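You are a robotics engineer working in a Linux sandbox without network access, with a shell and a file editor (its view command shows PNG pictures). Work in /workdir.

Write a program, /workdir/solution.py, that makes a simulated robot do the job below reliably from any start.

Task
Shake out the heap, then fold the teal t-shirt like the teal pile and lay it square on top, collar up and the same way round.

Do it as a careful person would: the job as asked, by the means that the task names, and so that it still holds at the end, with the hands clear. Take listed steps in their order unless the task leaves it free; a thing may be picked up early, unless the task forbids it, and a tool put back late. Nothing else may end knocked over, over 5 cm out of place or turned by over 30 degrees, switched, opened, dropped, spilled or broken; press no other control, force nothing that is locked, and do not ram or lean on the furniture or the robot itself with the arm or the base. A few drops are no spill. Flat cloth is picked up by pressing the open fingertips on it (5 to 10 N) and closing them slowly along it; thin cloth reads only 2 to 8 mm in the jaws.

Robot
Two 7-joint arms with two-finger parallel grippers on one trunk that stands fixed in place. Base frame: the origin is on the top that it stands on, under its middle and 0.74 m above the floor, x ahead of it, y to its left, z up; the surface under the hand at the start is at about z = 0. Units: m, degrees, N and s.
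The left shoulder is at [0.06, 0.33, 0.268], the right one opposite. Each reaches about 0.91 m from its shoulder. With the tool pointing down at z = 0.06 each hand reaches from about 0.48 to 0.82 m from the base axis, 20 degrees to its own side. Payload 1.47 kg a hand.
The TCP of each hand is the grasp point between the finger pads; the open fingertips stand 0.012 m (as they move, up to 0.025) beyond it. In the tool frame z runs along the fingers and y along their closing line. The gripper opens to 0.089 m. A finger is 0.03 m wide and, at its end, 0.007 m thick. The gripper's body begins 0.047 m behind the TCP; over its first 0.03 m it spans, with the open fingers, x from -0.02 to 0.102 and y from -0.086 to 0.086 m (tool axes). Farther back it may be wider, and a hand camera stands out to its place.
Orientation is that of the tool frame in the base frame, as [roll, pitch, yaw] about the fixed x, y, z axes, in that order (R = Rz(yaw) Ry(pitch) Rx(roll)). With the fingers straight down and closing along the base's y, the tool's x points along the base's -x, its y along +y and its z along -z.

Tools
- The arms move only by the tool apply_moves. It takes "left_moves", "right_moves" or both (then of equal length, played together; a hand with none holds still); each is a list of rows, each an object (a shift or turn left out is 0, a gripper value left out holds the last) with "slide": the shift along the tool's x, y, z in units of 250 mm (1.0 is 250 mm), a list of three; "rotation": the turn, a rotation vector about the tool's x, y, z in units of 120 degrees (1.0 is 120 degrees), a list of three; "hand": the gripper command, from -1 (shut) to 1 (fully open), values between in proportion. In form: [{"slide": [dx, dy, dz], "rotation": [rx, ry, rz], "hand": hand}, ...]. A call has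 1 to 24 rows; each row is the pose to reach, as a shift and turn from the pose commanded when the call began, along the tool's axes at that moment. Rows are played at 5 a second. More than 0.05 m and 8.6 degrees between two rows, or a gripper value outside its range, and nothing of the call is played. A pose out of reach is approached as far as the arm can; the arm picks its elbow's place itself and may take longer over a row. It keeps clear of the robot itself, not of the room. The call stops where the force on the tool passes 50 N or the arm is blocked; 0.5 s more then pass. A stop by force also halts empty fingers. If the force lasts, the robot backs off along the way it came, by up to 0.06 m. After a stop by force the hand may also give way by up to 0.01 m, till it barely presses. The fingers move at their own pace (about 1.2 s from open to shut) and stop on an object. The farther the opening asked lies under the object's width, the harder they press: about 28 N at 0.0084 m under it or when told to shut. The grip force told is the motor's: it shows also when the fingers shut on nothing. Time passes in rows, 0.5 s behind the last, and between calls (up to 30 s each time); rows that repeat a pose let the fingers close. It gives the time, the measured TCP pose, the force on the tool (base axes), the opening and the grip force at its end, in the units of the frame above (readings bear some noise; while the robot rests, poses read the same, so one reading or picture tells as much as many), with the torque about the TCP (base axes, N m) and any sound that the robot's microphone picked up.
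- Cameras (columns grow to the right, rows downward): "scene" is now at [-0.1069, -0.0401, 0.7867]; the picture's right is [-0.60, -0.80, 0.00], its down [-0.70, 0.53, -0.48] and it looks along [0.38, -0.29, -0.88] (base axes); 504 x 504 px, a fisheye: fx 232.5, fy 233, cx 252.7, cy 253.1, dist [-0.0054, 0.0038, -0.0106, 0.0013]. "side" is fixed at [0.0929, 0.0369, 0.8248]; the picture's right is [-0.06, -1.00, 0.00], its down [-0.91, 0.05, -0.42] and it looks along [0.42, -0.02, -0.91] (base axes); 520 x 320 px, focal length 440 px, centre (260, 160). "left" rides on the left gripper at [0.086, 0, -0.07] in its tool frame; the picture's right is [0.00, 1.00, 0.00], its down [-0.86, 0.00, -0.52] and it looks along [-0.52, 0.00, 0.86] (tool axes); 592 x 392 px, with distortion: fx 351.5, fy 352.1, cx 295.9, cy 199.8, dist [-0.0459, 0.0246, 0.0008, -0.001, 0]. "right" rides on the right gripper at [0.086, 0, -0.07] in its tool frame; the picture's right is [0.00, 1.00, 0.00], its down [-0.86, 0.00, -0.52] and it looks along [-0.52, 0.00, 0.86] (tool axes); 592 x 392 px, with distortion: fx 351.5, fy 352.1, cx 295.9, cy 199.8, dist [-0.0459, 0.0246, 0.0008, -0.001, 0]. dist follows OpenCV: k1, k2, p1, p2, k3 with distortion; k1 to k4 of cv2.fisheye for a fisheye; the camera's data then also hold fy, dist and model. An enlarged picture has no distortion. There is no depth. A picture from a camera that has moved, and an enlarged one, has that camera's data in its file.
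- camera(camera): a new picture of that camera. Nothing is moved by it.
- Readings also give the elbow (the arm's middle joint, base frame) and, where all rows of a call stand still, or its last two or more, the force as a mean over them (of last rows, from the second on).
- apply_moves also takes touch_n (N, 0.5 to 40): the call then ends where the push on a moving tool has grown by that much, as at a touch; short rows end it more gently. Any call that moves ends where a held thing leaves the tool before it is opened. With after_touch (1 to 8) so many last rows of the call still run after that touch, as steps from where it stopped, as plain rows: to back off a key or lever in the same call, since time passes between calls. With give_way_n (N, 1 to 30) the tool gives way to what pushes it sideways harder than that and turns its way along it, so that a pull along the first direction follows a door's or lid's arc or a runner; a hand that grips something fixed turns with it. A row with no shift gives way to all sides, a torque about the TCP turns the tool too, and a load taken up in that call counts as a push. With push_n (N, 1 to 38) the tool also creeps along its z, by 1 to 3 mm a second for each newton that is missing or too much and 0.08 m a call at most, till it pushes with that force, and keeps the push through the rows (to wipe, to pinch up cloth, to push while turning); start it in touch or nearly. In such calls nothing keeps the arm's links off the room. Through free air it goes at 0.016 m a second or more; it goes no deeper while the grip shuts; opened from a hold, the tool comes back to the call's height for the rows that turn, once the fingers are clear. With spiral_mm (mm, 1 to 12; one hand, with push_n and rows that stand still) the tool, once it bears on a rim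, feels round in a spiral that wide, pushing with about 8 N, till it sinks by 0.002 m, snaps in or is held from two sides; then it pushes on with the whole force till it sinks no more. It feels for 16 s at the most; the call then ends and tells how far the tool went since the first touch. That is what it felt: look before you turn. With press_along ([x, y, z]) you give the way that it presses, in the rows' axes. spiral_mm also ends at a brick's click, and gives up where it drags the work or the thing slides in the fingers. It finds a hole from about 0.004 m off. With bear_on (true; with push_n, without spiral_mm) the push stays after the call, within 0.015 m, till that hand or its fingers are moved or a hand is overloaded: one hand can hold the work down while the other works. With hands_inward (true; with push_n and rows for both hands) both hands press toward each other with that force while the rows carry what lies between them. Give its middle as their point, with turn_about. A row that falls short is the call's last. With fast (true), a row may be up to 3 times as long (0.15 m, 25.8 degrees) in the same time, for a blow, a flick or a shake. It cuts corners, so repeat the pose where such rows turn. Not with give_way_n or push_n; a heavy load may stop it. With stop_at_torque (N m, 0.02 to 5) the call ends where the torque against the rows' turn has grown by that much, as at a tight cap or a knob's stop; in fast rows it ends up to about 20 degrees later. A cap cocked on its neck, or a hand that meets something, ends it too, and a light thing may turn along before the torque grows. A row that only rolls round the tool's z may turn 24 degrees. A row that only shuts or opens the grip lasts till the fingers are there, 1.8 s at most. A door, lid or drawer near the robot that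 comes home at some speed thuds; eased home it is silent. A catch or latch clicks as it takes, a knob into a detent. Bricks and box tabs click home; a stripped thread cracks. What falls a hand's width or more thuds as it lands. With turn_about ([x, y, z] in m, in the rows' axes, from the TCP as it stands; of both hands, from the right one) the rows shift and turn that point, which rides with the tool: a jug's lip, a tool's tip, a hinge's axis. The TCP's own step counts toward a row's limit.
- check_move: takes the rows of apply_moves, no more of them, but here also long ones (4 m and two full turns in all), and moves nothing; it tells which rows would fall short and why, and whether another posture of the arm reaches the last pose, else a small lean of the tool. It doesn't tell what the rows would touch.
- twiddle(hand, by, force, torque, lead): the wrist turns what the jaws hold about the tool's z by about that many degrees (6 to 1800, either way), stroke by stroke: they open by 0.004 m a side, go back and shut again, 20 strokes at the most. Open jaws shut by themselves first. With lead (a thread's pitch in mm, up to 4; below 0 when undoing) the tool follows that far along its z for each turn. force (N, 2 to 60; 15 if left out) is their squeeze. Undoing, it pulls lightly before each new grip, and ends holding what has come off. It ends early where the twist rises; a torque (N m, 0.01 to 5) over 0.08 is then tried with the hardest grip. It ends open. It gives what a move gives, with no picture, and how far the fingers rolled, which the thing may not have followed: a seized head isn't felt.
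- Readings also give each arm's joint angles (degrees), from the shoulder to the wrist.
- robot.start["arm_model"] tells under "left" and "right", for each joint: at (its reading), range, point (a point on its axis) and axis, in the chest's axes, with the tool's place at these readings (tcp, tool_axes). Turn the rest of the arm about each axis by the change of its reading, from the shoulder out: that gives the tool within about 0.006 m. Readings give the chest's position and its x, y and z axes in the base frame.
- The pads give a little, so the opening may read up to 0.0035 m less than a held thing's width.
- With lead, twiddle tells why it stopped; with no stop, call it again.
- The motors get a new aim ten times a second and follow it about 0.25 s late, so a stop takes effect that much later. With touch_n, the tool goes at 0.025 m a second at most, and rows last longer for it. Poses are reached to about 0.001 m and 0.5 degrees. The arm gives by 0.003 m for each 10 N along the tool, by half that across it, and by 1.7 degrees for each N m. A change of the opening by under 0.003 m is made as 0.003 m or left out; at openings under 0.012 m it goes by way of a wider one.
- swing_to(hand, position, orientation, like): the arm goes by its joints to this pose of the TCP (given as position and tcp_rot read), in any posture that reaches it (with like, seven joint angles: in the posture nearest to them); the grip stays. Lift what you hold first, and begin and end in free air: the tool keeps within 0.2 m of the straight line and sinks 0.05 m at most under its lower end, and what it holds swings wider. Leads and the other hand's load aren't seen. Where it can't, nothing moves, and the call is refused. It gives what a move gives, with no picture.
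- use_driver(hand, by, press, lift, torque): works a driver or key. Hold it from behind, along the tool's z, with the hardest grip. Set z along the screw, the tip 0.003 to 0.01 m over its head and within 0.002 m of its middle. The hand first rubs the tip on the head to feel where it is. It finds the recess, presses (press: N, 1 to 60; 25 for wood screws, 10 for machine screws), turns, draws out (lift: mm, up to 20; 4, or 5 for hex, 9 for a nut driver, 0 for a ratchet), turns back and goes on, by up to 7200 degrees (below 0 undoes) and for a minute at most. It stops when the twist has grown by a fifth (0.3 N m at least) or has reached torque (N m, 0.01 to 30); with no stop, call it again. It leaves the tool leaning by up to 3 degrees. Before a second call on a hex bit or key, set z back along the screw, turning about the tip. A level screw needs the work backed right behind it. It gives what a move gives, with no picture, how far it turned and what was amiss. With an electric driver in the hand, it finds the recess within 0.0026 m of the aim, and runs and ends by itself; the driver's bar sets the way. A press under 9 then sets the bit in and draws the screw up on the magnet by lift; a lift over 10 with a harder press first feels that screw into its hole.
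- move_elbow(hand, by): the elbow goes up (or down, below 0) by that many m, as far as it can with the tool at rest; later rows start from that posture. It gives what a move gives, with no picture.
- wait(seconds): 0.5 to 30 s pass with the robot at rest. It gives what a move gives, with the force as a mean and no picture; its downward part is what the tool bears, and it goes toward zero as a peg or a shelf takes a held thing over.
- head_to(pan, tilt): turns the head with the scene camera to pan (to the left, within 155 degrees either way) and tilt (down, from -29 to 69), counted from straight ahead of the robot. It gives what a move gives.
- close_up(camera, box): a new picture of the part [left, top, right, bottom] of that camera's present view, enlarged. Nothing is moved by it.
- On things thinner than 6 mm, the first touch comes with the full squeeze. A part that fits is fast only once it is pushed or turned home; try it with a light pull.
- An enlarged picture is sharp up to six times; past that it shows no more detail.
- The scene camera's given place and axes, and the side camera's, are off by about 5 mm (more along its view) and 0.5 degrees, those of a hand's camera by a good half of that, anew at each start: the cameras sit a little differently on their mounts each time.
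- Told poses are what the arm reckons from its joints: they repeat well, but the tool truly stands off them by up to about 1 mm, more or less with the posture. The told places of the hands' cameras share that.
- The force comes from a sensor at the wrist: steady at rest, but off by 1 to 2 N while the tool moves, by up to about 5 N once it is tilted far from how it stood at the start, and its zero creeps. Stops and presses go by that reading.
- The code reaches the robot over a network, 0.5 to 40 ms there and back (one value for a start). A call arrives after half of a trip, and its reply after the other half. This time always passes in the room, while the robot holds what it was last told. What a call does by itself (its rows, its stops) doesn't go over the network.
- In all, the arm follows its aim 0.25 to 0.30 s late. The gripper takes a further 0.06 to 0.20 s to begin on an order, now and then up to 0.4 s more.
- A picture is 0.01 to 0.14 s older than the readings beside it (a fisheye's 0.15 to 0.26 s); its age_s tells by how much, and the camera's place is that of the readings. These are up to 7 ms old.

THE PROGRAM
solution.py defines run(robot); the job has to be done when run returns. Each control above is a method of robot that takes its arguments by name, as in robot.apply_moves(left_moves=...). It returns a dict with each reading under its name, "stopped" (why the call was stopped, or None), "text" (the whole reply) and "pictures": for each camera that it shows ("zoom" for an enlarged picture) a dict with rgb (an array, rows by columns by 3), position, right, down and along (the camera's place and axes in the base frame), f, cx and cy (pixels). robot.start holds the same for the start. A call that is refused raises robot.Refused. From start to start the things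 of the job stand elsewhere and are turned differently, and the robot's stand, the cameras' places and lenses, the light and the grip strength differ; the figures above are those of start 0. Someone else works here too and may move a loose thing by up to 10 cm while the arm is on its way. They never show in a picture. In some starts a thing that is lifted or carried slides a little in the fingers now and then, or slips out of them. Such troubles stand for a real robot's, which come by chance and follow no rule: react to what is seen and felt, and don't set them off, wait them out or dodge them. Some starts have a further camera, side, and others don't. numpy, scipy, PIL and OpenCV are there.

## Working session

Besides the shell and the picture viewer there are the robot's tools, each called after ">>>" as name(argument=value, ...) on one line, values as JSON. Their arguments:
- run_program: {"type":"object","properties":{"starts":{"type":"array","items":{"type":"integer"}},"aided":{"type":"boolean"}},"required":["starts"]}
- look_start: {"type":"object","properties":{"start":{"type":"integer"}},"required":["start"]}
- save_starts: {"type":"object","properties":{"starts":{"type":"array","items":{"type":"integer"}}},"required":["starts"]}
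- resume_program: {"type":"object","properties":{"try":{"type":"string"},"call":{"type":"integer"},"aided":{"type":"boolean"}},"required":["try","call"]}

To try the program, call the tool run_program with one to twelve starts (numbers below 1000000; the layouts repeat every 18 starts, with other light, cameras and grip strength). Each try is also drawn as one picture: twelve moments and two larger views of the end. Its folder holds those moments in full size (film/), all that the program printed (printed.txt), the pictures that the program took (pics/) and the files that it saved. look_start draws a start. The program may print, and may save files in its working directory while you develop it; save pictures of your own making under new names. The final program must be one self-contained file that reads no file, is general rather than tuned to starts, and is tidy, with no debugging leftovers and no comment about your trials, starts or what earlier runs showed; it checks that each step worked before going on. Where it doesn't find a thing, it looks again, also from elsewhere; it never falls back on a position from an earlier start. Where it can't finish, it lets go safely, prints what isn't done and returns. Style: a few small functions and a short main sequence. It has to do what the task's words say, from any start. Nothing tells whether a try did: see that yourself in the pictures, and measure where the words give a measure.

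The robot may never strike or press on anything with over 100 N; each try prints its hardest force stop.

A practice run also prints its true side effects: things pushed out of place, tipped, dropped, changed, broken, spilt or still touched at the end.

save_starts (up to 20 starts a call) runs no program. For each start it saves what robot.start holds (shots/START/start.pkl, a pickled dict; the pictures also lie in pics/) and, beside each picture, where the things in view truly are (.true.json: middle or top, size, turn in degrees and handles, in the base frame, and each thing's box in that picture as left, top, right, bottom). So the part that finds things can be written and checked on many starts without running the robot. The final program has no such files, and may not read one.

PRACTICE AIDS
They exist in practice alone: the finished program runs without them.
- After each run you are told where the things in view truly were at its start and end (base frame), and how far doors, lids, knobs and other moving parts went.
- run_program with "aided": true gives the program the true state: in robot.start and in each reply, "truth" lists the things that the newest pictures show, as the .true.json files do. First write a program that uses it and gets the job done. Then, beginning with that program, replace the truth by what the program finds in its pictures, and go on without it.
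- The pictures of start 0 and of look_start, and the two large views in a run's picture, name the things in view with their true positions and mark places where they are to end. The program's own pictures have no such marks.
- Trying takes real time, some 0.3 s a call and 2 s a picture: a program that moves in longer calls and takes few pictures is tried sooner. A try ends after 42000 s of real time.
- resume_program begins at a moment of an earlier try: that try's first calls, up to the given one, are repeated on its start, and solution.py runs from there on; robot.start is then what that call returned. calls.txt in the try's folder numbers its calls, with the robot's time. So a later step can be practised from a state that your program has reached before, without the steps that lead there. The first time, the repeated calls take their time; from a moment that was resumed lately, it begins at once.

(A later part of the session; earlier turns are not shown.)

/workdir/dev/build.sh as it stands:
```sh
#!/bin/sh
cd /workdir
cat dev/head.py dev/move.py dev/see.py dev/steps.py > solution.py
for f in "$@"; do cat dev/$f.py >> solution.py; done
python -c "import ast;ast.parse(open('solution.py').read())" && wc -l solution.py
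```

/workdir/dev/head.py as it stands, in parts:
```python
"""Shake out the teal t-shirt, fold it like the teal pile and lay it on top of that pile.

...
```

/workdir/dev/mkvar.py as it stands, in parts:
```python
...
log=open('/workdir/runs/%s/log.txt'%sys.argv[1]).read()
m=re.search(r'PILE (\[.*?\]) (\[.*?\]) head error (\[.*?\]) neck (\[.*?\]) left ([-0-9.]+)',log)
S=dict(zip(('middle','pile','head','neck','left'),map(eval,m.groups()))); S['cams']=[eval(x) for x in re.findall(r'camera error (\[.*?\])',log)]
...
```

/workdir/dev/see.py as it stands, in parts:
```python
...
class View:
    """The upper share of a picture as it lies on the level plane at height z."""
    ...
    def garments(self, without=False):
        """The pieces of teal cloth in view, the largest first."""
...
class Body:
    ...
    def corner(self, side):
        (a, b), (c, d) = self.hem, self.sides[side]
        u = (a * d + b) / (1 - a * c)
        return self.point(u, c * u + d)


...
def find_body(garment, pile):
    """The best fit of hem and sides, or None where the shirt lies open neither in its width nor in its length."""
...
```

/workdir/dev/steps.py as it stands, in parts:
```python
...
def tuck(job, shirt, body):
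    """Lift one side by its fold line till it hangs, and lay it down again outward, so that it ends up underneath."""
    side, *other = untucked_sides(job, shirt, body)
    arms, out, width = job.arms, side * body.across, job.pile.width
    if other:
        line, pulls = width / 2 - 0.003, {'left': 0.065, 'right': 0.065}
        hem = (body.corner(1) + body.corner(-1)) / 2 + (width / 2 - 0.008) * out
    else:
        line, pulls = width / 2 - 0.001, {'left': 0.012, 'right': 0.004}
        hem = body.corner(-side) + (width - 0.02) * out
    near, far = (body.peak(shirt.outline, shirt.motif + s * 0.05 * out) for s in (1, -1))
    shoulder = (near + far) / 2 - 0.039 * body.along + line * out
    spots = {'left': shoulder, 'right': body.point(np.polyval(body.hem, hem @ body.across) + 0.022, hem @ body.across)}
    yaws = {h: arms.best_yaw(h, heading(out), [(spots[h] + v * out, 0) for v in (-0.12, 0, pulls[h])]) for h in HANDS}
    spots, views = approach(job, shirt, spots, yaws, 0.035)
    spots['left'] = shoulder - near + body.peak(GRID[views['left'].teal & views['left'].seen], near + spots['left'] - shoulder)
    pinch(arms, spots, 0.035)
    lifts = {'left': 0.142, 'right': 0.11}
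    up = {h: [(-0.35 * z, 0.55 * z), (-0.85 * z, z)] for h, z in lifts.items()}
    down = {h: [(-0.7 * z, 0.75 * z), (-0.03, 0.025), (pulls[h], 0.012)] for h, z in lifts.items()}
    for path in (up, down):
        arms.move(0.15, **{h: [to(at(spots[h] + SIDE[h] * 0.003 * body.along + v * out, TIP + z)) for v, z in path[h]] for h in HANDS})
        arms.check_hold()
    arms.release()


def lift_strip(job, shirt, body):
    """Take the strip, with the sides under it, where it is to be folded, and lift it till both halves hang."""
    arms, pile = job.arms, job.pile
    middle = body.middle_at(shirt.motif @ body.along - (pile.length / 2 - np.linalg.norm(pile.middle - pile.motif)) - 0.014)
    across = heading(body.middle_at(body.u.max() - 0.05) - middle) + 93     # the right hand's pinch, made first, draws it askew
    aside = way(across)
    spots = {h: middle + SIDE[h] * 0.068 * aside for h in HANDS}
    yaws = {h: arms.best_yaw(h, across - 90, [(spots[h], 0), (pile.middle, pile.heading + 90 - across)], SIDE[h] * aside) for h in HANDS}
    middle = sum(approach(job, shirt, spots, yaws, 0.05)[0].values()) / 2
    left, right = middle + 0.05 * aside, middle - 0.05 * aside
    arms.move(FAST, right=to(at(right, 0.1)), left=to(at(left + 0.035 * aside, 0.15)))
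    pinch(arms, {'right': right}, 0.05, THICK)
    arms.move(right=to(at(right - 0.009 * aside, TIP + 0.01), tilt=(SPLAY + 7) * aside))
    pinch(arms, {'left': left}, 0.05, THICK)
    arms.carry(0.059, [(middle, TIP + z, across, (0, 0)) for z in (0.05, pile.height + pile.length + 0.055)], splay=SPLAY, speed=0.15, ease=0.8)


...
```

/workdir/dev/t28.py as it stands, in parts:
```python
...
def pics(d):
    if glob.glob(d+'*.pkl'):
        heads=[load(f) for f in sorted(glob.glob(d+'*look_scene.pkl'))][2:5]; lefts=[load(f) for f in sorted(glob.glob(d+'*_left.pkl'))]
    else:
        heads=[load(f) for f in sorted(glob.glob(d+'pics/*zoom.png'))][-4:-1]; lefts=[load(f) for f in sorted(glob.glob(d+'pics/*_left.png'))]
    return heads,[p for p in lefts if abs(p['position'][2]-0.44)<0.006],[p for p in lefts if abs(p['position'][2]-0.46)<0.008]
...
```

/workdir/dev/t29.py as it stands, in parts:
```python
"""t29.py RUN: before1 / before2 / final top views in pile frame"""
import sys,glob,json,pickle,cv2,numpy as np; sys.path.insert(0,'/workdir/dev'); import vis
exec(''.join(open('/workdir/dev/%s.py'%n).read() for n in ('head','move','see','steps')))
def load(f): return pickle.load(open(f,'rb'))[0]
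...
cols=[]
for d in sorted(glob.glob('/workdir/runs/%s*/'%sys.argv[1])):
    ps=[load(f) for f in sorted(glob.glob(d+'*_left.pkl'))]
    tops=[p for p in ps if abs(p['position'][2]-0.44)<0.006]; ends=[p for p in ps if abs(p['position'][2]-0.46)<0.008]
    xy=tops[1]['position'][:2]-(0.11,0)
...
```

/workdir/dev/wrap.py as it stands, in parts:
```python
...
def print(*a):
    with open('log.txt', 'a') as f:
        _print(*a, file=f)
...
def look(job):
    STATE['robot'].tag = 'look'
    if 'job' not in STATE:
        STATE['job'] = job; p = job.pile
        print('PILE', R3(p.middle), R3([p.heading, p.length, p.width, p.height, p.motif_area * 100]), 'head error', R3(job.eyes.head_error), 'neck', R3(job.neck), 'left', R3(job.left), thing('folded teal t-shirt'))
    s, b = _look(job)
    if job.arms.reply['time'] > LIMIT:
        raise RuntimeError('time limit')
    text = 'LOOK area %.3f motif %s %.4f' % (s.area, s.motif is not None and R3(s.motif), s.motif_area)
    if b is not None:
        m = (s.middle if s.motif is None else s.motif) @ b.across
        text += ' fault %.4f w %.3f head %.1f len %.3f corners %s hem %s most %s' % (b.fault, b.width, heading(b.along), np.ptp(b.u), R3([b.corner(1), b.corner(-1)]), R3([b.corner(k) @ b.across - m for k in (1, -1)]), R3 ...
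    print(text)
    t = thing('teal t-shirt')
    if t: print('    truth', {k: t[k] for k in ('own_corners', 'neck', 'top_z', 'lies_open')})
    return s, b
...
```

View /workdir/tmp/v.png

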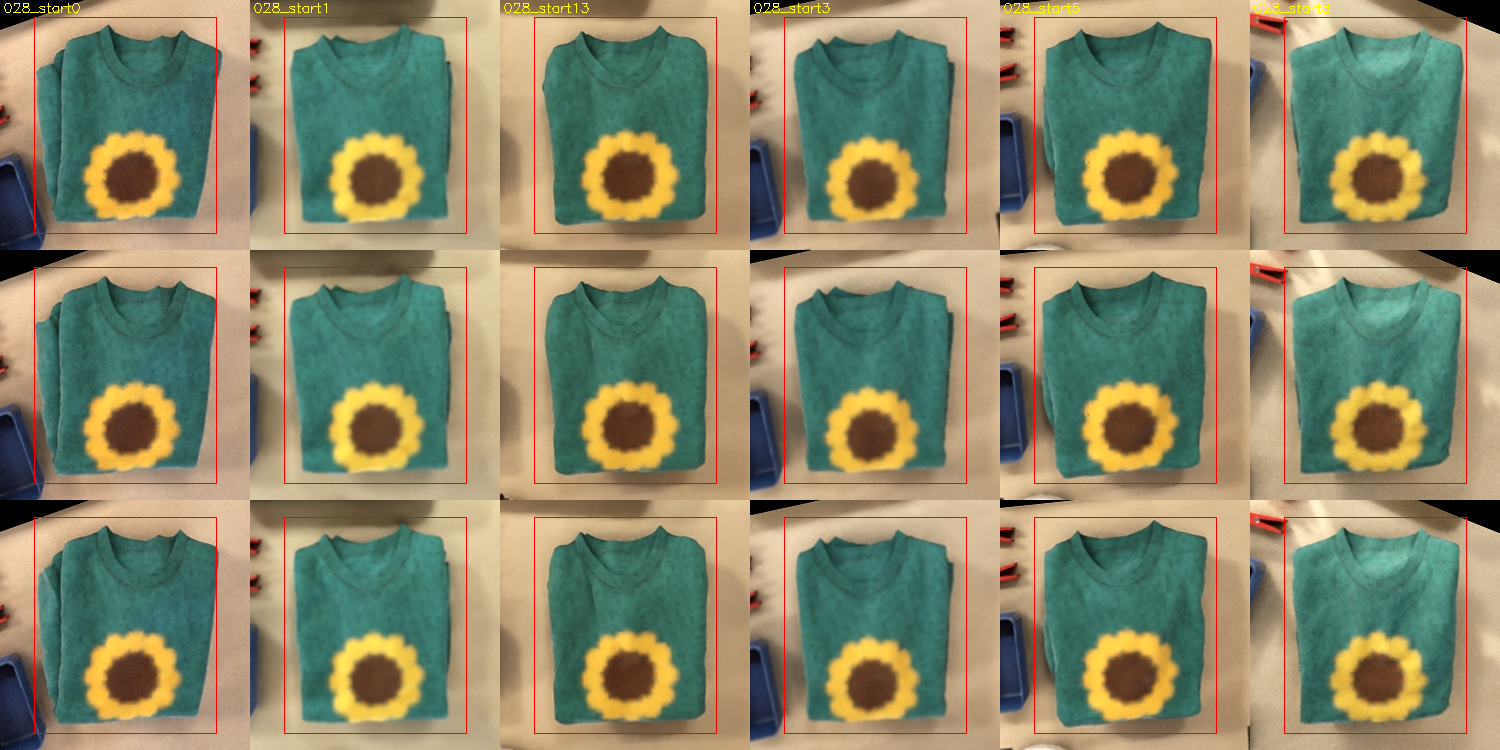

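```bash
cd /workdir && ls runs | sed 's/_start.*//' | uniq -c | tail -12; python dev/t28.py 020 021 027 028 2>&1 | cut -c1-220
```

```text
      6 014
      6 015
      1 016
      6 017
      6 018
      6 019
      6 020
      6 021
      6 025
      6 026
      6 027
      6 028
020_start33       one +80 +76 | strip sh +90/-90 mid +91/-85 fold +90/-79 gap 101 hem +97/-75 | final sh +95/-90 mid +94/-91 fold +85/-79 gap 91 off +109 -1 turn +0.7
020_start34       one +83 +77 | strip sh +85/-89 mid +85/-85 fold +85/-79 gap 102 hem +83/-74 | final sh +99/-90 mid +97/-88 fold +79/-80 gap 86 off +108 +7 turn +2.1
020_start36       one +83 +79 | strip sh +90/-94 mid +91/-90 fold +91/-84 gap 100 hem +100/-78 | final sh +103/-102 mid +100/-100 fold +91/-87 gap 93 off +114 +7 turn +2.2
020_start37       one +84 +74 | strip sh +89/-89 mid +88/-86 fold +91/-81 gap 103 hem +90/-81 | final sh +97/-94 mid +96/-96 fold +84/-83 gap 91 off +114 +8 turn +2.6
020_start38       one +75 +72 | strip sh +79/-86 mid +81/-83 fold +84/-80 gap 104 hem +90/-84 | final sh +86/-108 mid +86/-106 fold +77/-94 gap 92 off +121 +22 turn +3.1
020_start49       one +85 +79 | strip sh +89/-90 mid +89/-86 fold +90/-83 gap 101 hem +92/-79 | final sh +96/-89 mid +96/-89 fold +88/-83 gap 88 off +113 -2 turn +0.0
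027_start1009     one +79 +73 | strip sh +86/-83 mid +88/-83 fold +86/-79 gap 105 hem +90/-78 | final sh +101/-91 mid +101/-90 fold +87/-85 gap 98 off +121 -3 turn -0.9
027_start1013     one +78 +77 | strip sh +82/-91 mid +84/-88 fold +87/-77 gap 104 hem +92/-78 | final sh +92/-104 mid +91/-103 fold +85/-88 gap 96 off +118 +6 turn +2.1
027_start731042   one +84 +77 | strip sh +86/-93 mid +87/-92 fold +88/-80 gap 105 hem +93/-77 | final sh +112/-96 mid +107/-96 fold +88/-87 gap 99 off +108 -2 turn -0.4
027_start731047   one +79 +74 | strip sh +84/-89 mid +85/-87 fold +86/-83 gap 104 hem +91/-83 | final sh +100/-89 mid +98/-88 fold +84/-88 gap 94 off +113 -9 turn -2.8
027_start90000    one +83 +76 | strip sh +90/-91 mid +90/-86 fold +89/-79 gap 104 hem +99/-79 | final sh +116/-95 mid +118/-90 fold +89/-86 gap 97 off +115 -12 turn -2.9
027_start90003    one +81 +80 | strip sh +85/-90 mid +86/-87 fold +87/-82 gap 100 hem +92/-78 | final sh +93/-92 mid +92/-93 fold +93/-81 gap 86 off +115 -9 turn +1.9
028_start0        one +84 +78 | strip sh +87/-90 mid +85/-86 fold +85/-82 gap 102 hem +93/-81 | final sh +121/-95 mid +119/-91 fold +99/-84 gap 94 off +113 -21 turn -4.9
028_start1        one +80 +76 | strip sh +87/-88 mid +88/-85 fold +88/-77 gap 100 hem +102/-71 | final sh +94/-97 mid +94/-95 fold +89/-84 gap 88 off +111 +10 turn +3.0
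028_start13       one +77 +77 | strip sh +80/-91 mid +83/-89 fold +86/-81 gap 106 hem +96/-73 | final sh +98/-96 mid +96/-96 fold +90/-88 gap 92 off +111 +2 turn +2.4
028_start3        one +80 +78 | strip sh +81/-94 mid +81/-89 fold +82/-79 gap 105 hem +92/-74 | final sh +88/-102 mid +84/-97 fold +78/-87 gap 78 off +106 +10 turn +1.9
028_start5        one +76 +76 | strip sh +80/-89 mid +83/-86 fold +90/-76 gap 99 hem +104/-63 | final sh +92/-106 mid +98/-100 fold +90/-82 gap 93 off +115 +6 turn +3.3
028_start8        one +87 +78 | strip sh +95/-91 mid +94/-85 fold +96/-78 gap 103 hem +104/-70 | final sh +110/-97 mid +106/-94 fold +91/-85 gap 95 off +112 -9 turn -2.3
[81, 77, 86, -90, 87, -87, 88, -80, 103, 94, -76, 100, -96, 99, -95, 87, -85, 92, 113, 1, 1]
[3, 2, 4, 3, 4, 2, 3, 2, 2, 6, 5, 9, 6, 9, 5, 5, 4, 5, 4, 10, 2]
pile itself sh +88/-88 mid +86/-88 fold +80/-84 gap 91 off 105
```

```bash
cd /workdir && cat > dev/t30.py <<'EOF'
"""t30.py RUN...: strip stage, true corners in the frame of the strip"""
import sys,glob,pickle,re,cv2,numpy as np; sys.path.insert(0,'/workdir/dev')
exec(''.join(open('/workdir/dev/%s.py'%n).read() for n in ('head','move','see','steps')))
class Pl: width,length=0.189,0.229
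for d in sum([sorted(glob.glob('/workdir/runs/%s*/'%r)) for r in sys.argv[1:]],[]):
    fs=sorted(glob.glob(d+'*look_scene.pkl'))[2:5]
    log=open(d+'log.txt').read()
    he=np.array(eval(re.search(r'head error (\[.*?\])',log).group(1)))
    text=d[14:-1].ljust(12)
    for k,f in enumerate(fs):
        p,truth,_=pickle.load(open(f,'rb')); p=dict(p,position=p['position']+he)
        g=[g for g in View(p).garments() if g.area>0.055][0]; b=find_body(g,Pl)
        t=[t for t in truth if t['name']=='teal t-shirt'][0]
        hem=(b.corner(1)+b.corner(-1))/2
        o=[(np.array(q[:2])-hem)@b.across*1000 for q in t['own_corners']]
        text+=' | w %.0f hem %+.0f %+.0f sl %+.0f %+.0f neck %+.0f'%(1000*b.width,o[0],o[1],o[3],o[2],(np.array(t['neck'][:2])-hem)@b.across*1000)
    w=re.findall(r'push_n.*?w=([\d.]+).*?w=([\d.]+)',log[log.index('== lift_strip'):])
    end=re.search(r'END neck (\[.*?\]).*own (\[\[.*\]\])',log)
    text+=' | pinch %s | end neck %+.0f own %s'%(w[-1],1000*eval(end.group(1))[1],[round(1000*eval(end.group(2))[i][1]) for i in (0,1,3,2)])
    print(text)
EOF
python dev/t30.py 019 020 028
```

```text
Traceback (most recent call last):
  File "/workdir/dev/t30.py", line 17, in <module>
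    w=re.findall(r'push_n.*?w=([\d.]+).*?w=([\d.]+)',log[log.index('== lift_strip'):])
                                                         ~~~~~~~~~^^^^^^^^^^^^^^^^^
ValueError: substring not found
```

```bash
cd /workdir && sed -i "s/log\[log.index('== lift_strip'):\]/log/" dev/t30.py && python dev/t30.py 019 020 028
```

```text
019_start26  | w 308 hem +162 -144 sl +163 -172 neck +2 | w 237 hem +63 -111 sl +21 -186 neck +46 | w 170 hem +37 -39 sl -16 -32 neck -15 | pinch ('0.0068', '0.0065') | end neck +8 own [58, -65, -13, -8]
019_start29  | w 312 hem +161 -157 sl +156 -149 neck +4 | w 231 hem +57 -114 sl +55 -159 neck +34 | w 178 hem +36 -22 sl +41 -22 neck +2 | pinch ('0.0068', '0.0083') | end neck +5 own [79, -26, 32, 4]
019_start39  | w 315 hem +161 -159 sl +139 -176 neck +3 | w 230 hem +63 -116 sl +54 -187 neck +47 | w 172 hem +40 -48 sl +27 -26 neck -1 | pinch ('0.0065', '0.0065') | end neck +0 own [53, -50, 19, -18]
019_start40  | w 317 hem +163 -134 sl +197 -220 neck +14 | w 249 hem +71 -104 sl +42 -185 neck +54 | w 153 hem +32 -25 sl +2 -40 neck -1 | pinch ('0.0067', '0.0041') | end neck +2 own [63, -57, 10, -25]
019_start50  | w 310 hem +162 -157 sl +170 -226 neck -4 | w 227 hem +49 -115 sl +21 -195 neck +31 | w 172 hem +28 -42 sl +13 -28 neck +8 | pinch ('0.0066', '0.0066') | end neck +13 own [47, -88, 12, -24]
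019_start53  | w 315 hem +165 -151 sl +245 -157 neck +4 | w 233 hem +63 -108 sl +28 -184 neck +43 | w 171 hem +37 -34 sl -10 -41 neck -5 | pinch ('0.0067', '0.0067') | end neck +31 own [56, -28, -5, -11]
020_start33  | w 318 hem +168 -142 sl +182 -181 neck +7 | w 237 hem +64 -104 sl +59 -174 neck +54 | w 165 hem +34 -24 sl +26 -23 neck -1 | pinch ('0.0000', '0.0000') | end neck -0 own [40, -47, 11, -18]
020_start34  | w 311 hem +163 -155 sl +240 -166 neck -5 | w 235 hem +90 -114 sl +38 -184 neck +38 | w 159 hem +65 -32 sl -5 -49 neck -20 | pinch ('0.0000', '0.0000') | end neck +6 own [79, -21, 18, -4]
020_start36  | w 309 hem +166 -148 sl +171 -223 neck +6 | w 227 hem +66 -108 sl +32 -186 neck +46 | w 176 hem +43 -21 sl +15 -17 neck +5 | pinch ('0.0000', '0.0048') | end neck -8 own [73, -72, 34, -13]
020_start37  | w 306 hem +157 -149 sl +167 -152 neck -3 | w 229 hem +70 -109 sl +20 -112 neck +38 | w 167 hem +47 -26 sl -4 -44 neck -0 | pinch ('0.0020', '0.0031') | end neck -10 own [58, -136, 108, -43]
020_start38  | w 324 hem +171 -143 sl +171 -144 neck +5 | w 231 hem +64 -99 sl +44 -103 neck +49 | w 170 hem +34 -11 sl +17 -31 neck +9 | pinch ('0.0000', '0.0044') | end neck +7 own [46, -50, -5, -33]Traceback (most recent call last):
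  File "/workdir/dev/t30.py", line 14, in <module>
    hem=(b.corner(1)+b.corner(-1))/2
         ^^^^^^^^
AttributeError: 'NoneType' object has no attribute 'corner'
```

```bash
cd /workdir && python dev/t30.py 028
```

```text
028_start0   | w 318 hem +167 -149 sl +188 -209 neck +3 | w 236 hem +74 -109 sl +12 -191 neck +39 | w 171 hem +43 -20 sl -24 -24 neck -9 | pinch ('0.0072', '0.0064') | end neck -27 own [89, -30, -17, -36]
028_start1   | w 316 hem +162 -148 sl +181 -224 neck +0 | w 244 hem +72 -113 sl +24 -191 neck +41 | w 166 hem +41 -20 sl -3 -72 neck -10 | pinch ('0.0076', '0.0069') | end neck +12 own [41, -31, 14, -7]
028_start13  | w 316 hem +164 -157 sl +155 -165 neck -2 | w 233 hem +71 -116 sl +35 -182 neck +43 | w 165 hem +42 -16 sl -2 -39 neck -16 | pinch ('0.0076', '0.0065') | end neck +9 own [65, -32, 19, -29]
028_start3   | w 318 hem +167 -152 sl +177 -147 neck +5 | w 238 hem +69 -104 sl +42 -152 neck +50 | w 164 hem +40 -4 sl -0 -35 neck -3 | pinch ('0.0073', '0.0067') | end neck +19 own [63, -41, -6, -37]
028_start5   | w 316 hem +161 -153 sl +155 -222 neck -12 | w 237 hem +68 -115 sl +51 -192 neck +44 | w 166 hem +34 -9 sl +8 -48 neck -20 | pinch ('0.0066', '0.0063') | end neck +11 own [67, -19, 29, -10]
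028_start8   | w 313 hem +154 -152 sl +215 -233 neck -14 | w 229 hem +57 -111 sl +31 -202 neck +40 | w 170 hem +32 -62 sl +4 -61 neck -6 | pinch ('0.0071', '0.0076') | end neck -9 own [63, -28, 10, -7]
```

```bash
cd /workdir && python - <<'EOF'
s=open('dev/steps.py').read()
s=s.replace("line, pulls = width / 2 - 0.003, {","line, pulls = width / 2 - 0.004, {")
s=s.replace("(width / 2 - 0.008) * out","(width / 2 - 0.011) * out")
s=s.replace("line, pulls = width / 2 - 0.001, {","line, pulls = width / 2 - 0.002, {")
s=s.replace("- middle) + 93     #","- middle) + 91     #")
open('dev/steps.py','w').write(s)
EOF
dev/build.sh wrap && timeout 500 python dev/smoke.py 2>&1 | tail -5; dev/build.sh && diff tmp/solution_027.py solution.py; cp solution.py tmp/solution_029.py
```

```text
925 solution.py
    ~~~~~^^^
  File "/workdir/solution.py", line 907, in run
    P.update(VAR.get(sid, {})); print('VARIANT', sid, P)
             ^^^
NameError: name 'VAR' is not defined
787 solution.py
654,655c654,655
<         line, pulls = width / 2 - 0.003, {'left': 0.065, 'right': 0.065}
<         hem = (body.corner(1) + body.corner(-1)) / 2 + (width / 2 - 0.008) * out
---
>         line, pulls = width / 2 - 0.004, {'left': 0.065, 'right': 0.065}
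>         hem = (body.corner(1) + body.corner(-1)) / 2 + (width / 2 - 0.011) * out
657c657
<         line, pulls = width / 2 - 0.001, {'left': 0.012, 'right': 0.004}
---
>         line, pulls = width / 2 - 0.002, {'left': 0.012, 'right': 0.004}
679c679
<     across = heading(body.middle_at(body.u.max() - 0.05) - middle) + 93     # the right hand's pinch, made first, draws it askew
---
>     across = heading(body.middle_at(body.u.max() - 0.05) - middle) + 91     # the right hand's pinch, made first, draws it askew
```

>>> run_program(starts=[90002,90004,90011,90014,90016,90017,90015,90006,90007,90009,90010,90012])

```text
start 90002: the program ran to its end; ended at 175 s after 102 calls; force stops 0; side effects: none; picture: runs/029_start90002/film.png
truly, at the start (base frame, m): teal t-shirt middle [0.441, -0.067, 0.032], its own corners (two of the hem, then the upper outer ends) [[0.445, -0.146, 0.001], [0.436, -0.074, 0.001], [0.539, -0.018, 0.001], [0.364, -0.122, 0.001]], the middle of its top edge [0.463, 0.017, 0.005], 21% lying open; folded teal t-shirt middle [0.328, 0.176, 0.031], turned -85.0 degrees; folded teal t-shirt middle [0.328, 0.182, 0.01], turned -87.0 degrees; storm peg middle [0.36, 0.37, 0.008], turned -82.0 degrees; storm peg middle [0.42, 0.37, 0.008], turned -100.0 degrees; laundry tray middle [0.62, 0.26, 0.03], turned -90.0 degrees; peg tin middle [0.25, 0.37, 0.02], turned -90.0 degrees; folded orange shorts middle [0.329, -0.624, 0.024], turned -89.0 degrees; folded orange shorts middle [0.309, -0.627, 0.008], turned -91.0 degrees
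truly, at the end (base frame, m): teal t-shirt middle [0.317, 0.177, 0.058], its own corners (two of the hem, then the upper outer ends) [[0.345, 0.22, 0.059], [0.369, 0.117, 0.061], [0.363, 0.166, 0.055], [0.357, 0.2, 0.051]], the middle of its top edge [0.444, 0.194, 0.042], 28% lying open; folded orange shorts middle [0.329, -0.624, 0.024], turned -89.0 degrees; storm peg middle [0.36, 0.37, 0.008], turned -82.0 degrees; folded orange shorts middle [0.309, -0.627, 0.008], turned -91.0 degrees; peg tin middle [0.25, 0.37, 0.02], turned -90.0 degrees; storm peg middle [0.42, 0.37, 0.008], turned -100.0 degrees; folded teal t-shirt middle [0.328, 0.176, 0.031], turned -85.0 degrees; folded teal t-shirt middle [0.328, 0.182, 0.01], turned -87.0 degrees; orange shorts middle [0.613, -0.6, 0.038], its own corners (two of the hem, then the upper outer ends) [[0.568, -0.589, 0.005], [0.577, -0.719, 0.005], [0.681, -0.718, 0.01], [0.707, -0.57, 0.006]], the middle of its top edge [0.634, -0.675, 0.005], 18% lying open; laundry tray middle [0.62, -0.62, 0.03], turned -90.0 degrees; laundry tray middle [0.62, 0.26, 0.03], turned -90.0 degrees
The shirt lies folded on the pile.

start 90004: the program ran to its end; ended at 185 s after 103 calls; force stops 0; side effects: none; picture: runs/029_start90004/film.png
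truly, at the start (base frame, m): teal t-shirt middle [0.441, -0.067, 0.032], its own corners (two of the hem, then the upper outer ends) [[0.445, -0.146, 0.001], [0.436, -0.074, 0.001], [0.539, -0.018, 0.001], [0.364, -0.122, 0.001]], the middle of its top edge [0.463, 0.017, 0.005], 21% lying open; folded teal t-shirt middle [0.325, 0.172, 0.031], turned -97.0 degrees; folded teal t-shirt middle [0.323, 0.169, 0.01], turned -100.0 degrees; laundry tray middle [0.61, 0.237, 0.03], turned -92.0 degrees; storm peg middle [0.36, 0.37, 0.008], turned -82.0 degrees; storm peg middle [0.42, 0.37, 0.008], turned -100.0 degrees; peg tin middle [0.25, 0.37, 0.02], turned -90.0 degrees
truly, at the end (base frame, m): teal t-shirt middle [0.321, 0.167, 0.055], its own corners (two of the hem, then the upper outer ends) [[0.398, 0.213, 0.057], [0.377, 0.067, 0.049], [0.394, 0.145, 0.058], [0.369, 0.171, 0.053]], the middle of its top edge [0.43, 0.149, 0.048], 30% lying open; folded orange shorts middle [0.329, -0.624, 0.024], turned -89.0 degrees; storm peg middle [0.36, 0.37, 0.008], turned -82.0 degrees; folded orange shorts middle [0.309, -0.627, 0.008], turned -91.0 degrees; peg tin middle [0.25, 0.37, 0.02], turned -90.0 degrees; storm peg middle [0.42, 0.37, 0.008], turned -100.0 degrees; folded teal t-shirt middle [0.325, 0.172, 0.031], turned -97.0 degrees; folded teal t-shirt middle [0.323, 0.169, 0.01], turned -100.0 degrees; orange shorts middle [0.613, -0.6, 0.038], its own corners (two of the hem, then the upper outer ends) [[0.568, -0.589, 0.005], [0.577, -0.719, 0.005], [0.681, -0.718, 0.01], [0.707, -0.57, 0.006]], the middle of its top edge [0.634, -0.675, 0.005], 18% lying open; laundry tray middle [0.62, -0.62, 0.03], turned -90.0 degrees; laundry tray middle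 [0.61, 0.237, 0.03], turned -92.0 degrees
Not done: the shirt is on the pile, but it sticks out by 2.2 cm

start 90011: the program ran to its end; ended at 173 s after 101 calls; force stops 0; side effects: none; picture: runs/029_start90011/film.png
truly, at the start (base frame, m): teal t-shirt middle [0.459, -0.073, 0.032], its own corners (two of the hem, then the upper outer ends) [[0.455, 0.006, 0.001], [0.464, -0.066, 0.001], [0.361, -0.123, 0.001], [0.536, -0.018, 0.001]], the middle of its top edge [0.437, -0.157, 0.005], 20% lying open; folded teal t-shirt middle [0.324, 0.196, 0.031], turned -103.0 degrees; folded teal t-shirt middle [0.323, 0.197, 0.01], turned -106.0 degrees; laundry tray middle [0.607, 0.254, 0.03], turned -89.0 degrees; storm peg middle [0.36, 0.37, 0.008], turned -82.0 degrees; storm peg middle [0.42, 0.37, 0.008], turned -100.0 degrees
truly, at the end (base frame, m): teal t-shirt middle [0.318, 0.204, 0.057], its own corners (two of the hem, then the upper outer ends) [[0.424, 0.254, 0.047], [0.368, 0.132, 0.049], [0.38, 0.183, 0.055], [0.362, 0.215, 0.051]], the middle of its top edge [0.428, 0.192, 0.043], 29% lying open; folded orange shorts middle [0.329, -0.624, 0.024], turned -89.0 degrees; storm peg middle [0.36, 0.37, 0.008], turned -82.0 degrees; folded orange shorts middle [0.309, -0.627, 0.008], turned -91.0 degrees; peg tin middle [0.25, 0.37, 0.02], turned -90.0 degrees; storm peg middle [0.42, 0.37, 0.008], turned -100.0 degrees; folded teal t-shirt middle [0.324, 0.196, 0.031], turned -103.0 degrees; folded teal t-shirt middle [0.323, 0.197, 0.01], turned -106.0 degrees; orange shorts middle [0.613, -0.6, 0.038], its own corners (two of the hem, then the upper outer ends) [[0.568, -0.589, 0.005], [0.577, -0.719, 0.005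], [0.681, -0.718, 0.01], [0.707, -0.57, 0.006]], the middle of its top edge [0.634, -0.675, 0.005], 18% lying open; laundry tray middle [0.62, -0.62, 0.03], turned -90.0 degrees; laundry tray middle [0.607, 0.254, 0.03], turned -89.0 degrees
The shirt lies folded on the pile.

start 90014: the program ran to its end; ended at 173 s after 103 calls; force stops 0; side effects: none; picture: runs/029_start90014/film.png
truly, at the start (base frame, m): teal t-shirt middle [0.441, -0.067, 0.032], its own corners (two of the hem, then the upper outer ends) [[0.445, -0.146, 0.001], [0.436, -0.074, 0.001], [0.539, -0.018, 0.001], [0.364, -0.122, 0.001]], the middle of its top edge [0.463, 0.017, 0.005], 21% lying open; folded teal t-shirt middle [0.322, 0.145, 0.031], turned -83.0 degrees; laundry tray middle [0.605, 0.221, 0.03], turned -89.0 degrees; folded teal t-shirt middle [0.322, 0.152, 0.01], turned -86.0 degrees; storm peg middle [0.42, 0.37, 0.008], turned -100.0 degrees; storm peg middle [0.36, 0.37, 0.008], turned -82.0 degrees
truly, at the end (base frame, m): teal t-shirt middle [0.315, 0.134, 0.057], its own corners (two of the hem, then the upper outer ends) [[0.396, 0.218, 0.046], [0.386, 0.109, 0.063], [0.378, 0.083, 0.061], [0.334, 0.143, 0.056]], the middle of its top edge [0.427, 0.155, 0.043], 29% lying open; folded orange shorts middle [0.329, -0.624, 0.024], turned -89.0 degrees; storm peg middle [0.36, 0.37, 0.008], turned -82.0 degrees; folded orange shorts middle [0.309, -0.627, 0.008], turned -91.0 degrees; peg tin middle [0.25, 0.37, 0.02], turned -90.0 degrees; storm peg middle [0.42, 0.37, 0.008], turned -100.0 degrees; folded teal t-shirt middle [0.322, 0.145, 0.031], turned -83.0 degrees; orange shorts middle [0.613, -0.6, 0.038], its own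 corners (two of the hem, then the upper outer ends) [[0.568, -0.589, 0.005], [0.577, -0.719, 0.005], [0.681, -0.718, 0.01], [0.707, -0.57, 0.006]], the middle of its top edge [0.634, -0.675, 0.005], 18% lying open; folded teal t-shirt middle [0.322, 0.152, 0.01], turned -86.0 degrees; laundry tray middle [0.62, -0.62, 0.03], turned -90.0 degrees; laundry tray middle [0.605, 0.221, 0.03], turned -89.0 degrees
The shirt lies folded on the pile.

start 90016: the program ran to its end; ended at 169 s after 101 calls; force stops 0; side effects: none; picture: runs/029_start90016/film.png
truly, at the start (base frame, m): teal t-shirt middle [0.459, -0.073, 0.032], its own corners (two of the hem, then the upper outer ends) [[0.455, 0.006, 0.001], [0.464, -0.066, 0.001], [0.361, -0.123, 0.001], [0.536, -0.018, 0.001]], the middle of its top edge [0.437, -0.157, 0.005], 20% lying open; folded teal t-shirt middle [0.295, 0.157, 0.031], turned -89.0 degrees; folded teal t-shirt middle [0.294, 0.16, 0.01], turned -92.0 degrees; laundry tray middle [0.595, 0.228, 0.03], turned -93.0 degrees; storm peg middle [0.42, 0.37, 0.008], turned -100.0 degrees; storm peg middle [0.36, 0.37, 0.008], turned -82.0 degrees; peg tin middle [0.25, 0.37, 0.02], turned -90.0 degrees
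truly, at the end (base frame, m): teal t-shirt middle [0.289, 0.156, 0.055], its own corners (two of the hem, then the upper outer ends) [[0.374, 0.229, 0.046], [0.377, 0.097, 0.046], [0.343, 0.122, 0.052], [0.317, 0.155, 0.056]], the middle of its top edge [0.405, 0.167, 0.043], 29% lying open; folded orange shorts middle [0.329, -0.624, 0.024], turned -89.0 degrees; storm peg middle [0.36, 0.37, 0.008], turned -82.0 degrees; folded orange shorts middle [0.309, -0.627, 0.008], turned -91.0 degrees; peg tin middle [0.25, 0.37, 0.02], turned -90.0 degrees; storm peg middle [0.42, 0.37, 0.008], turned -100.0 degrees; folded teal t-shirt middle [0.295, 0.157, 0.031], turned -89.0 degrees; folded teal t-shirt middle [0.294, 0.16, 0.01], turned -92.0 degrees; orange shorts middle [0.613, -0.6, 0.038], its own corners (two of the hem, then the upper outer ends) [[0.568, -0.589, 0.005], [0.577, -0.719, 0.005], [0.681, -0.718, 0.01], [0.707, -0.57, 0.006]], the middle of its top edge [0.634, -0.675, 0.005], 18% lying open; laundry tray middle [0.62, -0.62, 0.03], turned -90.0 degrees; laundry tray middle [0.595, 0.228, 0.03], turned -93.0 degrees
The shirt lies folded on the pile.

start 90017: the program ran to its end; ended at 176 s after 101 calls; force stops 0; side effects: none; picture: runs/029_start90017/film.png
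truly, at the start (base frame, m): teal t-shirt middle [0.459, -0.073, 0.032], its own corners (two of the hem, then the upper outer ends) [[0.455, 0.006, 0.001], [0.464, -0.066, 0.001], [0.361, -0.123, 0.001], [0.536, -0.018, 0.001]], the middle of its top edge [0.437, -0.157, 0.005], 20% lying open; folded teal t-shirt middle [0.3, 0.167, 0.031], turned -104.0 degrees; folded teal t-shirt middle [0.298, 0.169, 0.01], turned -106.0 degrees; laundry tray middle [0.599, 0.244, 0.03], turned -91.0 degrees; storm peg middle [0.36, 0.37, 0.008], turned -82.0 degrees; storm peg middle [0.42, 0.37, 0.008], turned -100.0 degrees; peg tin middle [0.25, 0.37, 0.02], turned -90.0 degrees
truly, at the end (base frame, m): teal t-shirt middle [0.292, 0.174, 0.055], its own corners (two of the hem, then the upper outer ends) [[0.389, 0.195, 0.052], [0.361, 0.076, 0.046], [0.314, 0.137, 0.055], [0.34, 0.18, 0.047]], the middle of its top edge [0.405, 0.162, 0.043], 29% lying open; folded orange shorts middle [0.329, -0.624, 0.024], turned -89.0 degrees; storm peg middle [0.36, 0.37, 0.008], turned -82.0 degrees; folded orange shorts middle [0.309, -0.627, 0.008], turned -91.0 degrees; peg tin middle [0.25, 0.37, 0.02], turned -90.0 degrees; storm peg middle [0.42, 0.37, 0.008], turned -100.0 degrees; folded teal t-shirt middle [0.3, 0.167, 0.031], turned -104.0 degrees; folded teal t-shirt middle [0.298, 0.169, 0.01], turned -106.0 degrees; orange shorts middle [0.613, -0.6, 0.038], its own corners (two of the hem, then the upper outer ends) [[0.568, -0.589, 0.005], [0.577, -0.719, 0.005], [0.681, -0.718, 0.01], [0.707, -0.57, 0.006]], the middle of its top edge [0.634, -0.675, 0.005], 18% lying open; laundry tray middle [0.62, -0.62, 0.03], turned -90.0 degrees; laundry tray middle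 [0.599, 0.244, 0.03], turned -91.0 degrees
The shirt lies folded on the pile.

start 90015: the program ran to its end; ended at 189 s after 104 calls; force stops 0; side effects: none; picture: runs/029_start90015/film.png
truly, at the start (base frame, m): teal t-shirt middle [0.441, -0.067, 0.032], its own corners (two of the hem, then the upper outer ends) [[0.445, -0.146, 0.001], [0.436, -0.074, 0.001], [0.539, -0.018, 0.001], [0.364, -0.122, 0.001]], the middle of its top edge [0.463, 0.017, 0.005], 21% lying open; folded teal t-shirt middle [0.347, 0.146, 0.031], turned -87.0 degrees; folded teal t-shirt middle [0.347, 0.151, 0.01], turned -89.0 degrees; storm peg middle [0.36, 0.37, 0.008], turned -82.0 degrees; storm peg middle [0.42, 0.37, 0.008], turned -100.0 degrees; laundry tray middle [0.611, 0.251, 0.03], turned -89.0 degrees; peg tin middle [0.25, 0.37, 0.02], turned -90.0 degrees
truly, at the end (base frame, m): teal t-shirt middle [0.326, 0.148, 0.058], its own corners (two of the hem, then the upper outer ends) [[0.394, 0.212, 0.06], [0.376, 0.093, 0.049], [0.382, 0.146, 0.06], [0.378, 0.164, 0.047]], the middle of its top edge [0.441, 0.163, 0.043], 29% lying open; folded orange shorts middle [0.329, -0.624, 0.024], turned -89.0 degrees; storm peg middle [0.36, 0.37, 0.008], turned -82.0 degrees; folded orange shorts middle [0.309, -0.627, 0.008], turned -91.0 degrees; peg tin middle [0.25, 0.37, 0.02], turned -90.0 degrees; storm peg middle [0.42, 0.37, 0.008], turned -100.0 degrees; folded teal t-shirt middle [0.347, 0.146, 0.031], turned -87.0 degrees; orange shorts middle [0.613, -0.6, 0.038], its own corners (two of the hem, then the upper outer ends) [[0.568, -0.589, 0.005], [0.577, -0.719, 0.005], [0.681, -0.718, 0.01], [0.707, -0.57, 0.006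]], the middle of its top edge [0.634, -0.675, 0.005], 18% lying open; folded teal t-shirt middle [0.347, 0.151, 0.01], turned -89.0 degrees; laundry tray middle [0.62, -0.62, 0.03], turned -90.0 degrees; laundry tray middle [0.611, 0.251, 0.03], turned -89.0 degrees
Not done: the shirt is on the pile, but it sticks out by 2.1 cm

start 90006: the program ran to its end; ended at 178 s after 103 calls; force stops 0; side effects: none; picture: runs/029_start90006/film.png
truly, at the start (base frame, m): teal t-shirt middle [0.391, -0.017, 0.032], its own corners (two of the hem, then the upper outer ends) [[0.395, -0.096, 0.001], [0.386, -0.024, 0.001], [0.489, 0.032, 0.001], [0.314, -0.072, 0.001]], the middle of its top edge [0.413, 0.067, 0.005], 21% lying open; folded teal t-shirt middle [0.293, 0.237, 0.031], turned -76.0 degrees; folded teal t-shirt middle [0.292, 0.246, 0.01], turned -78.0 degrees; laundry tray middle [0.57, 0.31, 0.03], turned -90.0 degrees; storm peg middle [0.37, 0.42, 0.008], turned -100.0 degrees; storm peg middle [0.31, 0.42, 0.008], turned -82.0 degrees; peg tin middle [0.2, 0.42, 0.02], turned -90.0 degrees
truly, at the end (base frame, m): teal t-shirt middle [0.285, 0.239, 0.056], its own corners (two of the hem, then the upper outer ends) [[0.337, 0.301, 0.059], [0.378, 0.213, 0.046], [0.34, 0.238, 0.056], [0.339, 0.279, 0.05]], the middle of its top edge [0.39, 0.258, 0.043], 28% lying open; folded orange shorts middle [0.279, -0.574, 0.024], turned -89.0 degrees; storm peg middle [0.31, 0.42, 0.008], turned -82.0 degrees; storm peg middle [0.37, 0.42, 0.008], turned -100.0 degrees; folded orange shorts middle [0.259, -0.577, 0.008], turned -91.0 degrees; peg tin middle [0.2, 0.42, 0.02], turned -90.0 degrees; folded teal t-shirt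 middle [0.293, 0.237, 0.031], turned -76.0 degrees; folded teal t-shirt middle [0.292, 0.246, 0.01], turned -78.0 degrees; orange shorts middle [0.563, -0.55, 0.038], its own corners (two of the hem, then the upper outer ends) [[0.518, -0.539, 0.005], [0.527, -0.669, 0.005], [0.631, -0.668, 0.01], [0.657, -0.52, 0.006]], the middle of its top edge [0.584, -0.625, 0.005], 18% lying open; laundry tray middle [0.57, -0.57, 0.03], turned -90.0 degrees; laundry tray middle [0.57, 0.31, 0.03], turned -90.0 degrees
The shirt lies folded on the pile.

start 90007: the program ran to its end; ended at 168 s after 103 calls; force stops 0; side effects: none; picture: runs/029_start90007/film.png
truly, at the start (base frame, m): teal t-shirt middle [0.441, 0.033, 0.032], its own corners (two of the hem, then the upper outer ends) [[0.445, -0.046, 0.001], [0.436, 0.026, 0.001], [0.539, 0.082, 0.001], [0.364, -0.022, 0.001]], the middle of its top edge [0.463, 0.117, 0.005], 21% lying open; folded teal t-shirt middle [0.284, 0.28, 0.031], turned -94.0 degrees; folded teal t-shirt middle [0.283, 0.279, 0.01], turned -97.0 degrees
truly, at the end (base frame, m): teal t-shirt middle [0.272, 0.282, 0.055], its own corners (two of the hem, then the upper outer ends) [[0.377, 0.333, 0.047], [0.356, 0.237, 0.046], [0.315, 0.251, 0.057], [0.306, 0.288, 0.046]], the middle of its top edge [0.385, 0.283, 0.043], 28% lying open; folded orange shorts middle [0.329, -0.524, 0.024], turned -89.0 degrees; folded orange shorts middle [0.31, -0.527, 0.008], turned -91.0 degrees; storm peg middle [0.36, 0.47, 0.008], turned -82.0 degrees; peg tin middle [0.25, 0.47, 0.02], turned -90.0 degrees; folded teal t-shirt middle [0.284, 0.28, 0.031], turned -94.0 degrees; storm peg middle [0.42, 0.47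, 0.008], turned -100.0 degrees; folded teal t-shirt middle [0.283, 0.279, 0.01], turned -97.0 degrees; orange shorts middle [0.614, -0.499, 0.038], its own corners (two of the hem, then the upper outer ends) [[0.568, -0.489, 0.005], [0.577, -0.619, 0.005], [0.682, -0.617, 0.01], [0.707, -0.469, 0.006]], the middle of its top edge [0.634, -0.575, 0.005], 18% lying open; laundry tray middle [0.599, 0.338, 0.03], turned -88.0 degrees; laundry tray middle [0.62, -0.52, 0.03], turned -90.0 degrees
The shirt lies folded on the pile.

start 90009: the program ran to its end; ended at 175 s after 103 calls; force stops 0; side effects: none; picture: runs/029_start90009/film.png
truly, at the start (base frame, m): teal t-shirt middle [0.441, -0.067, 0.032], its own corners (two of the hem, then the upper outer ends) [[0.445, -0.146, 0.001], [0.436, -0.074, 0.001], [0.539, -0.018, 0.001], [0.364, -0.122, 0.001]], the middle of its top edge [0.463, 0.017, 0.005], 21% lying open; folded teal t-shirt middle [0.326, 0.198, 0.031], turned -89.0 degrees; folded teal t-shirt middle [0.325, 0.201, 0.01], turned -92.0 degrees; laundry tray middle [0.593, 0.233, 0.03], turned -88.0 degrees; storm peg middle [0.36, 0.37, 0.008], turned -82.0 degrees; storm peg middle [0.42, 0.37, 0.008], turned -100.0 degrees; peg tin middle [0.25, 0.37, 0.02], turned -90.0 degrees
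truly, at the end (base frame, m): teal t-shirt middle [0.318, 0.199, 0.056], its own corners (two of the hem, then the upper outer ends) [[0.392, 0.254, 0.046], [0.37, 0.167, 0.053], [0.375, 0.178, 0.05], [0.363, 0.198, 0.047]], the middle of its top edge [0.434, 0.212, 0.043], 28% lying open; folded orange shorts middle [0.329, -0.624, 0.024], turned -89.0 degrees; storm peg middle [0.36, 0.37, 0.008], turned -82.0 degrees; folded orange shorts middle [0.309, -0.627, 0.008], turned -91.0 degrees; peg tin middle [0.25, 0.37, 0.02], turned -90.0 degrees; storm peg middle [0.42, 0.37, 0.008], turned -100.0 degrees; folded teal t-shirt middle [0.326, 0.198, 0.031], turned -89.0 degrees; folded teal t-shirt middle [0.325, 0.201, 0.01], turned -92.0 degrees; orange shorts middle [0.613, -0.6, 0.038], its own corners (two of the hem, then the upper outer ends) [[0.568, -0.589, 0.005], [0.577, -0.719, 0.005], [0.681, -0.718, 0.01], [0.707, -0.57, 0.006]], the middle of its top edge [0.634, -0.675, 0.005], 18% lying open; laundry tray middle [0.62, -0.62, 0.03], turned -90.0 degrees; laundry tray middle [0.593, 0.233, 0.03], turned -88.0 degrees
The shirt lies folded on the pile.

start 90010: the program ran to its end; ended at 175 s after 103 calls; force stops 0; side effects: none; picture: runs/029_start90010/film.png
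truly, at the start (base frame, m): teal t-shirt middle [0.441, -0.067, 0.032], its own corners (two of the hem, then the upper outer ends) [[0.445, -0.146, 0.001], [0.436, -0.074, 0.001], [0.539, -0.018, 0.001], [0.364, -0.122, 0.001]], the middle of its top edge [0.463, 0.017, 0.005], 21% lying open; folded teal t-shirt middle [0.344, 0.176, 0.031], turned -83.0 degrees; folded teal t-shirt middle [0.344, 0.184, 0.01], turned -85.0 degrees; laundry tray middle [0.615, 0.244, 0.03], turned -91.0 degrees; storm peg middle [0.42, 0.37, 0.008], turned -100.0 degrees; storm peg middle [0.36, 0.37, 0.008], turned -82.0 degrees; peg tin middle [0.25, 0.37, 0.02], turned -90.0 degrees
truly, at the end (base frame, m): teal t-shirt middle [0.34, 0.174, 0.056], its own corners (two of the hem, then the upper outer ends) [[0.409, 0.24, 0.052], [0.418, 0.145, 0.052], [0.401, 0.165, 0.054], [0.394, 0.194, 0.052]], the middle of its top edge [0.45, 0.19, 0.043], 29% lying open; folded orange shorts middle [0.329, -0.624, 0.024], turned -89.0 degrees; storm peg middle [0.36, 0.37, 0.008], turned -82.0 degrees; folded orange shorts middle [0.309, -0.627, 0.008], turned -91.0 degrees; peg tin middle [0.25, 0.37, 0.02], turned -90.0 degrees; storm peg middle [0.42, 0.37, 0.008], turned -100.0 degrees; folded teal t-shirt middle [0.344, 0.176, 0.031], turned -83.0 degrees; folded teal t-shirt middle [0.344, 0.184, 0.01], turned -85.0 degrees; orange shorts middle [0.613, -0.6, 0.038], its own corners (two of the hem, then the upper outer ends) [[0.568, -0.589, 0.005], [0.577, -0.719, 0.005], [0.681, -0.718, 0.01], [0.707, -0.57, 0.006]], the middle of its top edge [0.634, -0.675, 0.005], 18% lying open; laundry tray middle [0.62, -0.62, 0.03], turned -90.0 degrees; laundry tray middle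 [0.615, 0.244, 0.03], turned -91.0 degrees
The shirt lies folded on the pile.

start 90012: the program ran to its end; ended at 168 s after 101 calls; force stops 0; side effects: none; picture: runs/029_start90012/film.png
truly, at the start (base frame, m): teal t-shirt middle [0.459, -0.073, 0.032], its own corners (two of the hem, then the upper outer ends) [[0.455, 0.006, 0.001], [0.464, -0.066, 0.001], [0.361, -0.123, 0.001], [0.536, -0.018, 0.001]], the middle of its top edge [0.437, -0.157, 0.005], 20% lying open; folded teal t-shirt middle [0.31, 0.172, 0.031], turned -89.0 degrees; folded teal t-shirt middle [0.309, 0.175, 0.01], turned -92.0 degrees; laundry tray middle [0.608, 0.236, 0.03], turned -94.0 degrees; storm peg middle [0.42, 0.37, 0.008], turned -100.0 degrees; storm peg middle [0.36, 0.37, 0.008], turned -82.0 degrees; folded orange shorts middle [0.329, -0.624, 0.024], turned -89.0 degrees; peg tin middle [0.25, 0.37, 0.02], turned -90.0 degrees; folded orange shorts middle [0.309, -0.627, 0.008], turned -91.0 degrees
truly, at the end (base frame, m): teal t-shirt middle [0.297, 0.175, 0.055], its own corners (two of the hem, then the upper outer ends) [[0.391, 0.255, 0.047], [0.362, 0.131, 0.059], [0.33, 0.153, 0.053], [0.339, 0.196, 0.054]], the middle of its top edge [0.405, 0.177, 0.043], 29% lying open; folded orange shorts middle [0.329, -0.624, 0.024], turned -89.0 degrees; folded orange shorts middle [0.309, -0.627, 0.008], turned -91.0 degrees; storm peg middle [0.36, 0.37, 0.008], turned -82.0 degrees; peg tin middle [0.25, 0.37, 0.02], turned -90.0 degrees; storm peg middle [0.42, 0.37, 0.008], turned -100.0 degrees; folded teal t-shirt middle [0.31, 0.172, 0.031], turned -89.0 degrees; folded teal t-shirt middle [0.309, 0.175, 0.01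], turned -92.0 degrees; orange shorts middle [0.613, -0.6, 0.038], its own corners (two of the hem, then the upper outer ends) [[0.568, -0.589, 0.005], [0.577, -0.719, 0.005], [0.681, -0.718, 0.01], [0.707, -0.57, 0.006]], the middle of its top edge [0.634, -0.675, 0.005], 18% lying open; laundry tray middle [0.62, -0.62, 0.03], turned -90.0 degrees; laundry tray middle [0.608, 0.236, 0.03], turned -94.0 degrees
The shirt lies folded on the pile.
```

```bash
cd /workdir && python dev/t20.py 029 && echo OK
```

```text
029_start90002 pile 215x177 u +123/-120 v far +107/-90 near +82/-82 box 244x190 turn +6.9 fill 0.87 print -4 +4
029_start90004 pile 217x178 u +123/-111 v far +91/-112 near +86/-89 box 231x203 turn -1.8 fill 0.88 print +3 -1
029_start90006 pile 214x176 u +113/-113 v far +101/-90 near +87/-84 box 225x191 turn +0.6 fill 0.90 print -0 +2
029_start90007 pile 216x178 u +113/-117 v far +100/-92 near +87/-88 box 230x190 turn +3.1 fill 0.91 print -6 +0
029_start90009 pile 214x176 u +123/-117 v far +100/-90 near +80/-90 box 233x188 turn +6.3 fill 0.90 print +1 -3
029_start90010 pile 215x177 u +121/-112 v far +98/-99 near +87/-90 box 230x198 turn +1.8 fill 0.89 print +2 -5
029_start90011 pile 218x181 u +117/-116 v far +104/-97 near +91/-82 box 233x200 turn +2.1 fill 0.88 print -3 +3
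029_start90012 pile 218x181 u +115/-123 v far +109/-95 near +90/-90 box 236x205 turn +0.7 fill 0.88 print -7 +1
029_start90014 pile 214x178 u +118/-115 v far +91/-106 near +83/-90 box 232x198 turn +0.5 fill 0.88 print -1 -5
029_start90015 pile 215x177 u +110/-130 v far +101/-99 near +82/-83 box 239x201 turn +1.7 fill 0.83 print -12 -2
029_start90016 pile 216x178 u +122/-116 v far +103/-99 near +84/-82 box 234x203 turn +1.8 fill 0.85 print -1 +3
029_start90017 pile 217x180 u +116/-116 v far +109/-102 near +87/-85 box 228x210 turn +2.9 fill 0.85 print -3 +7
OK
```

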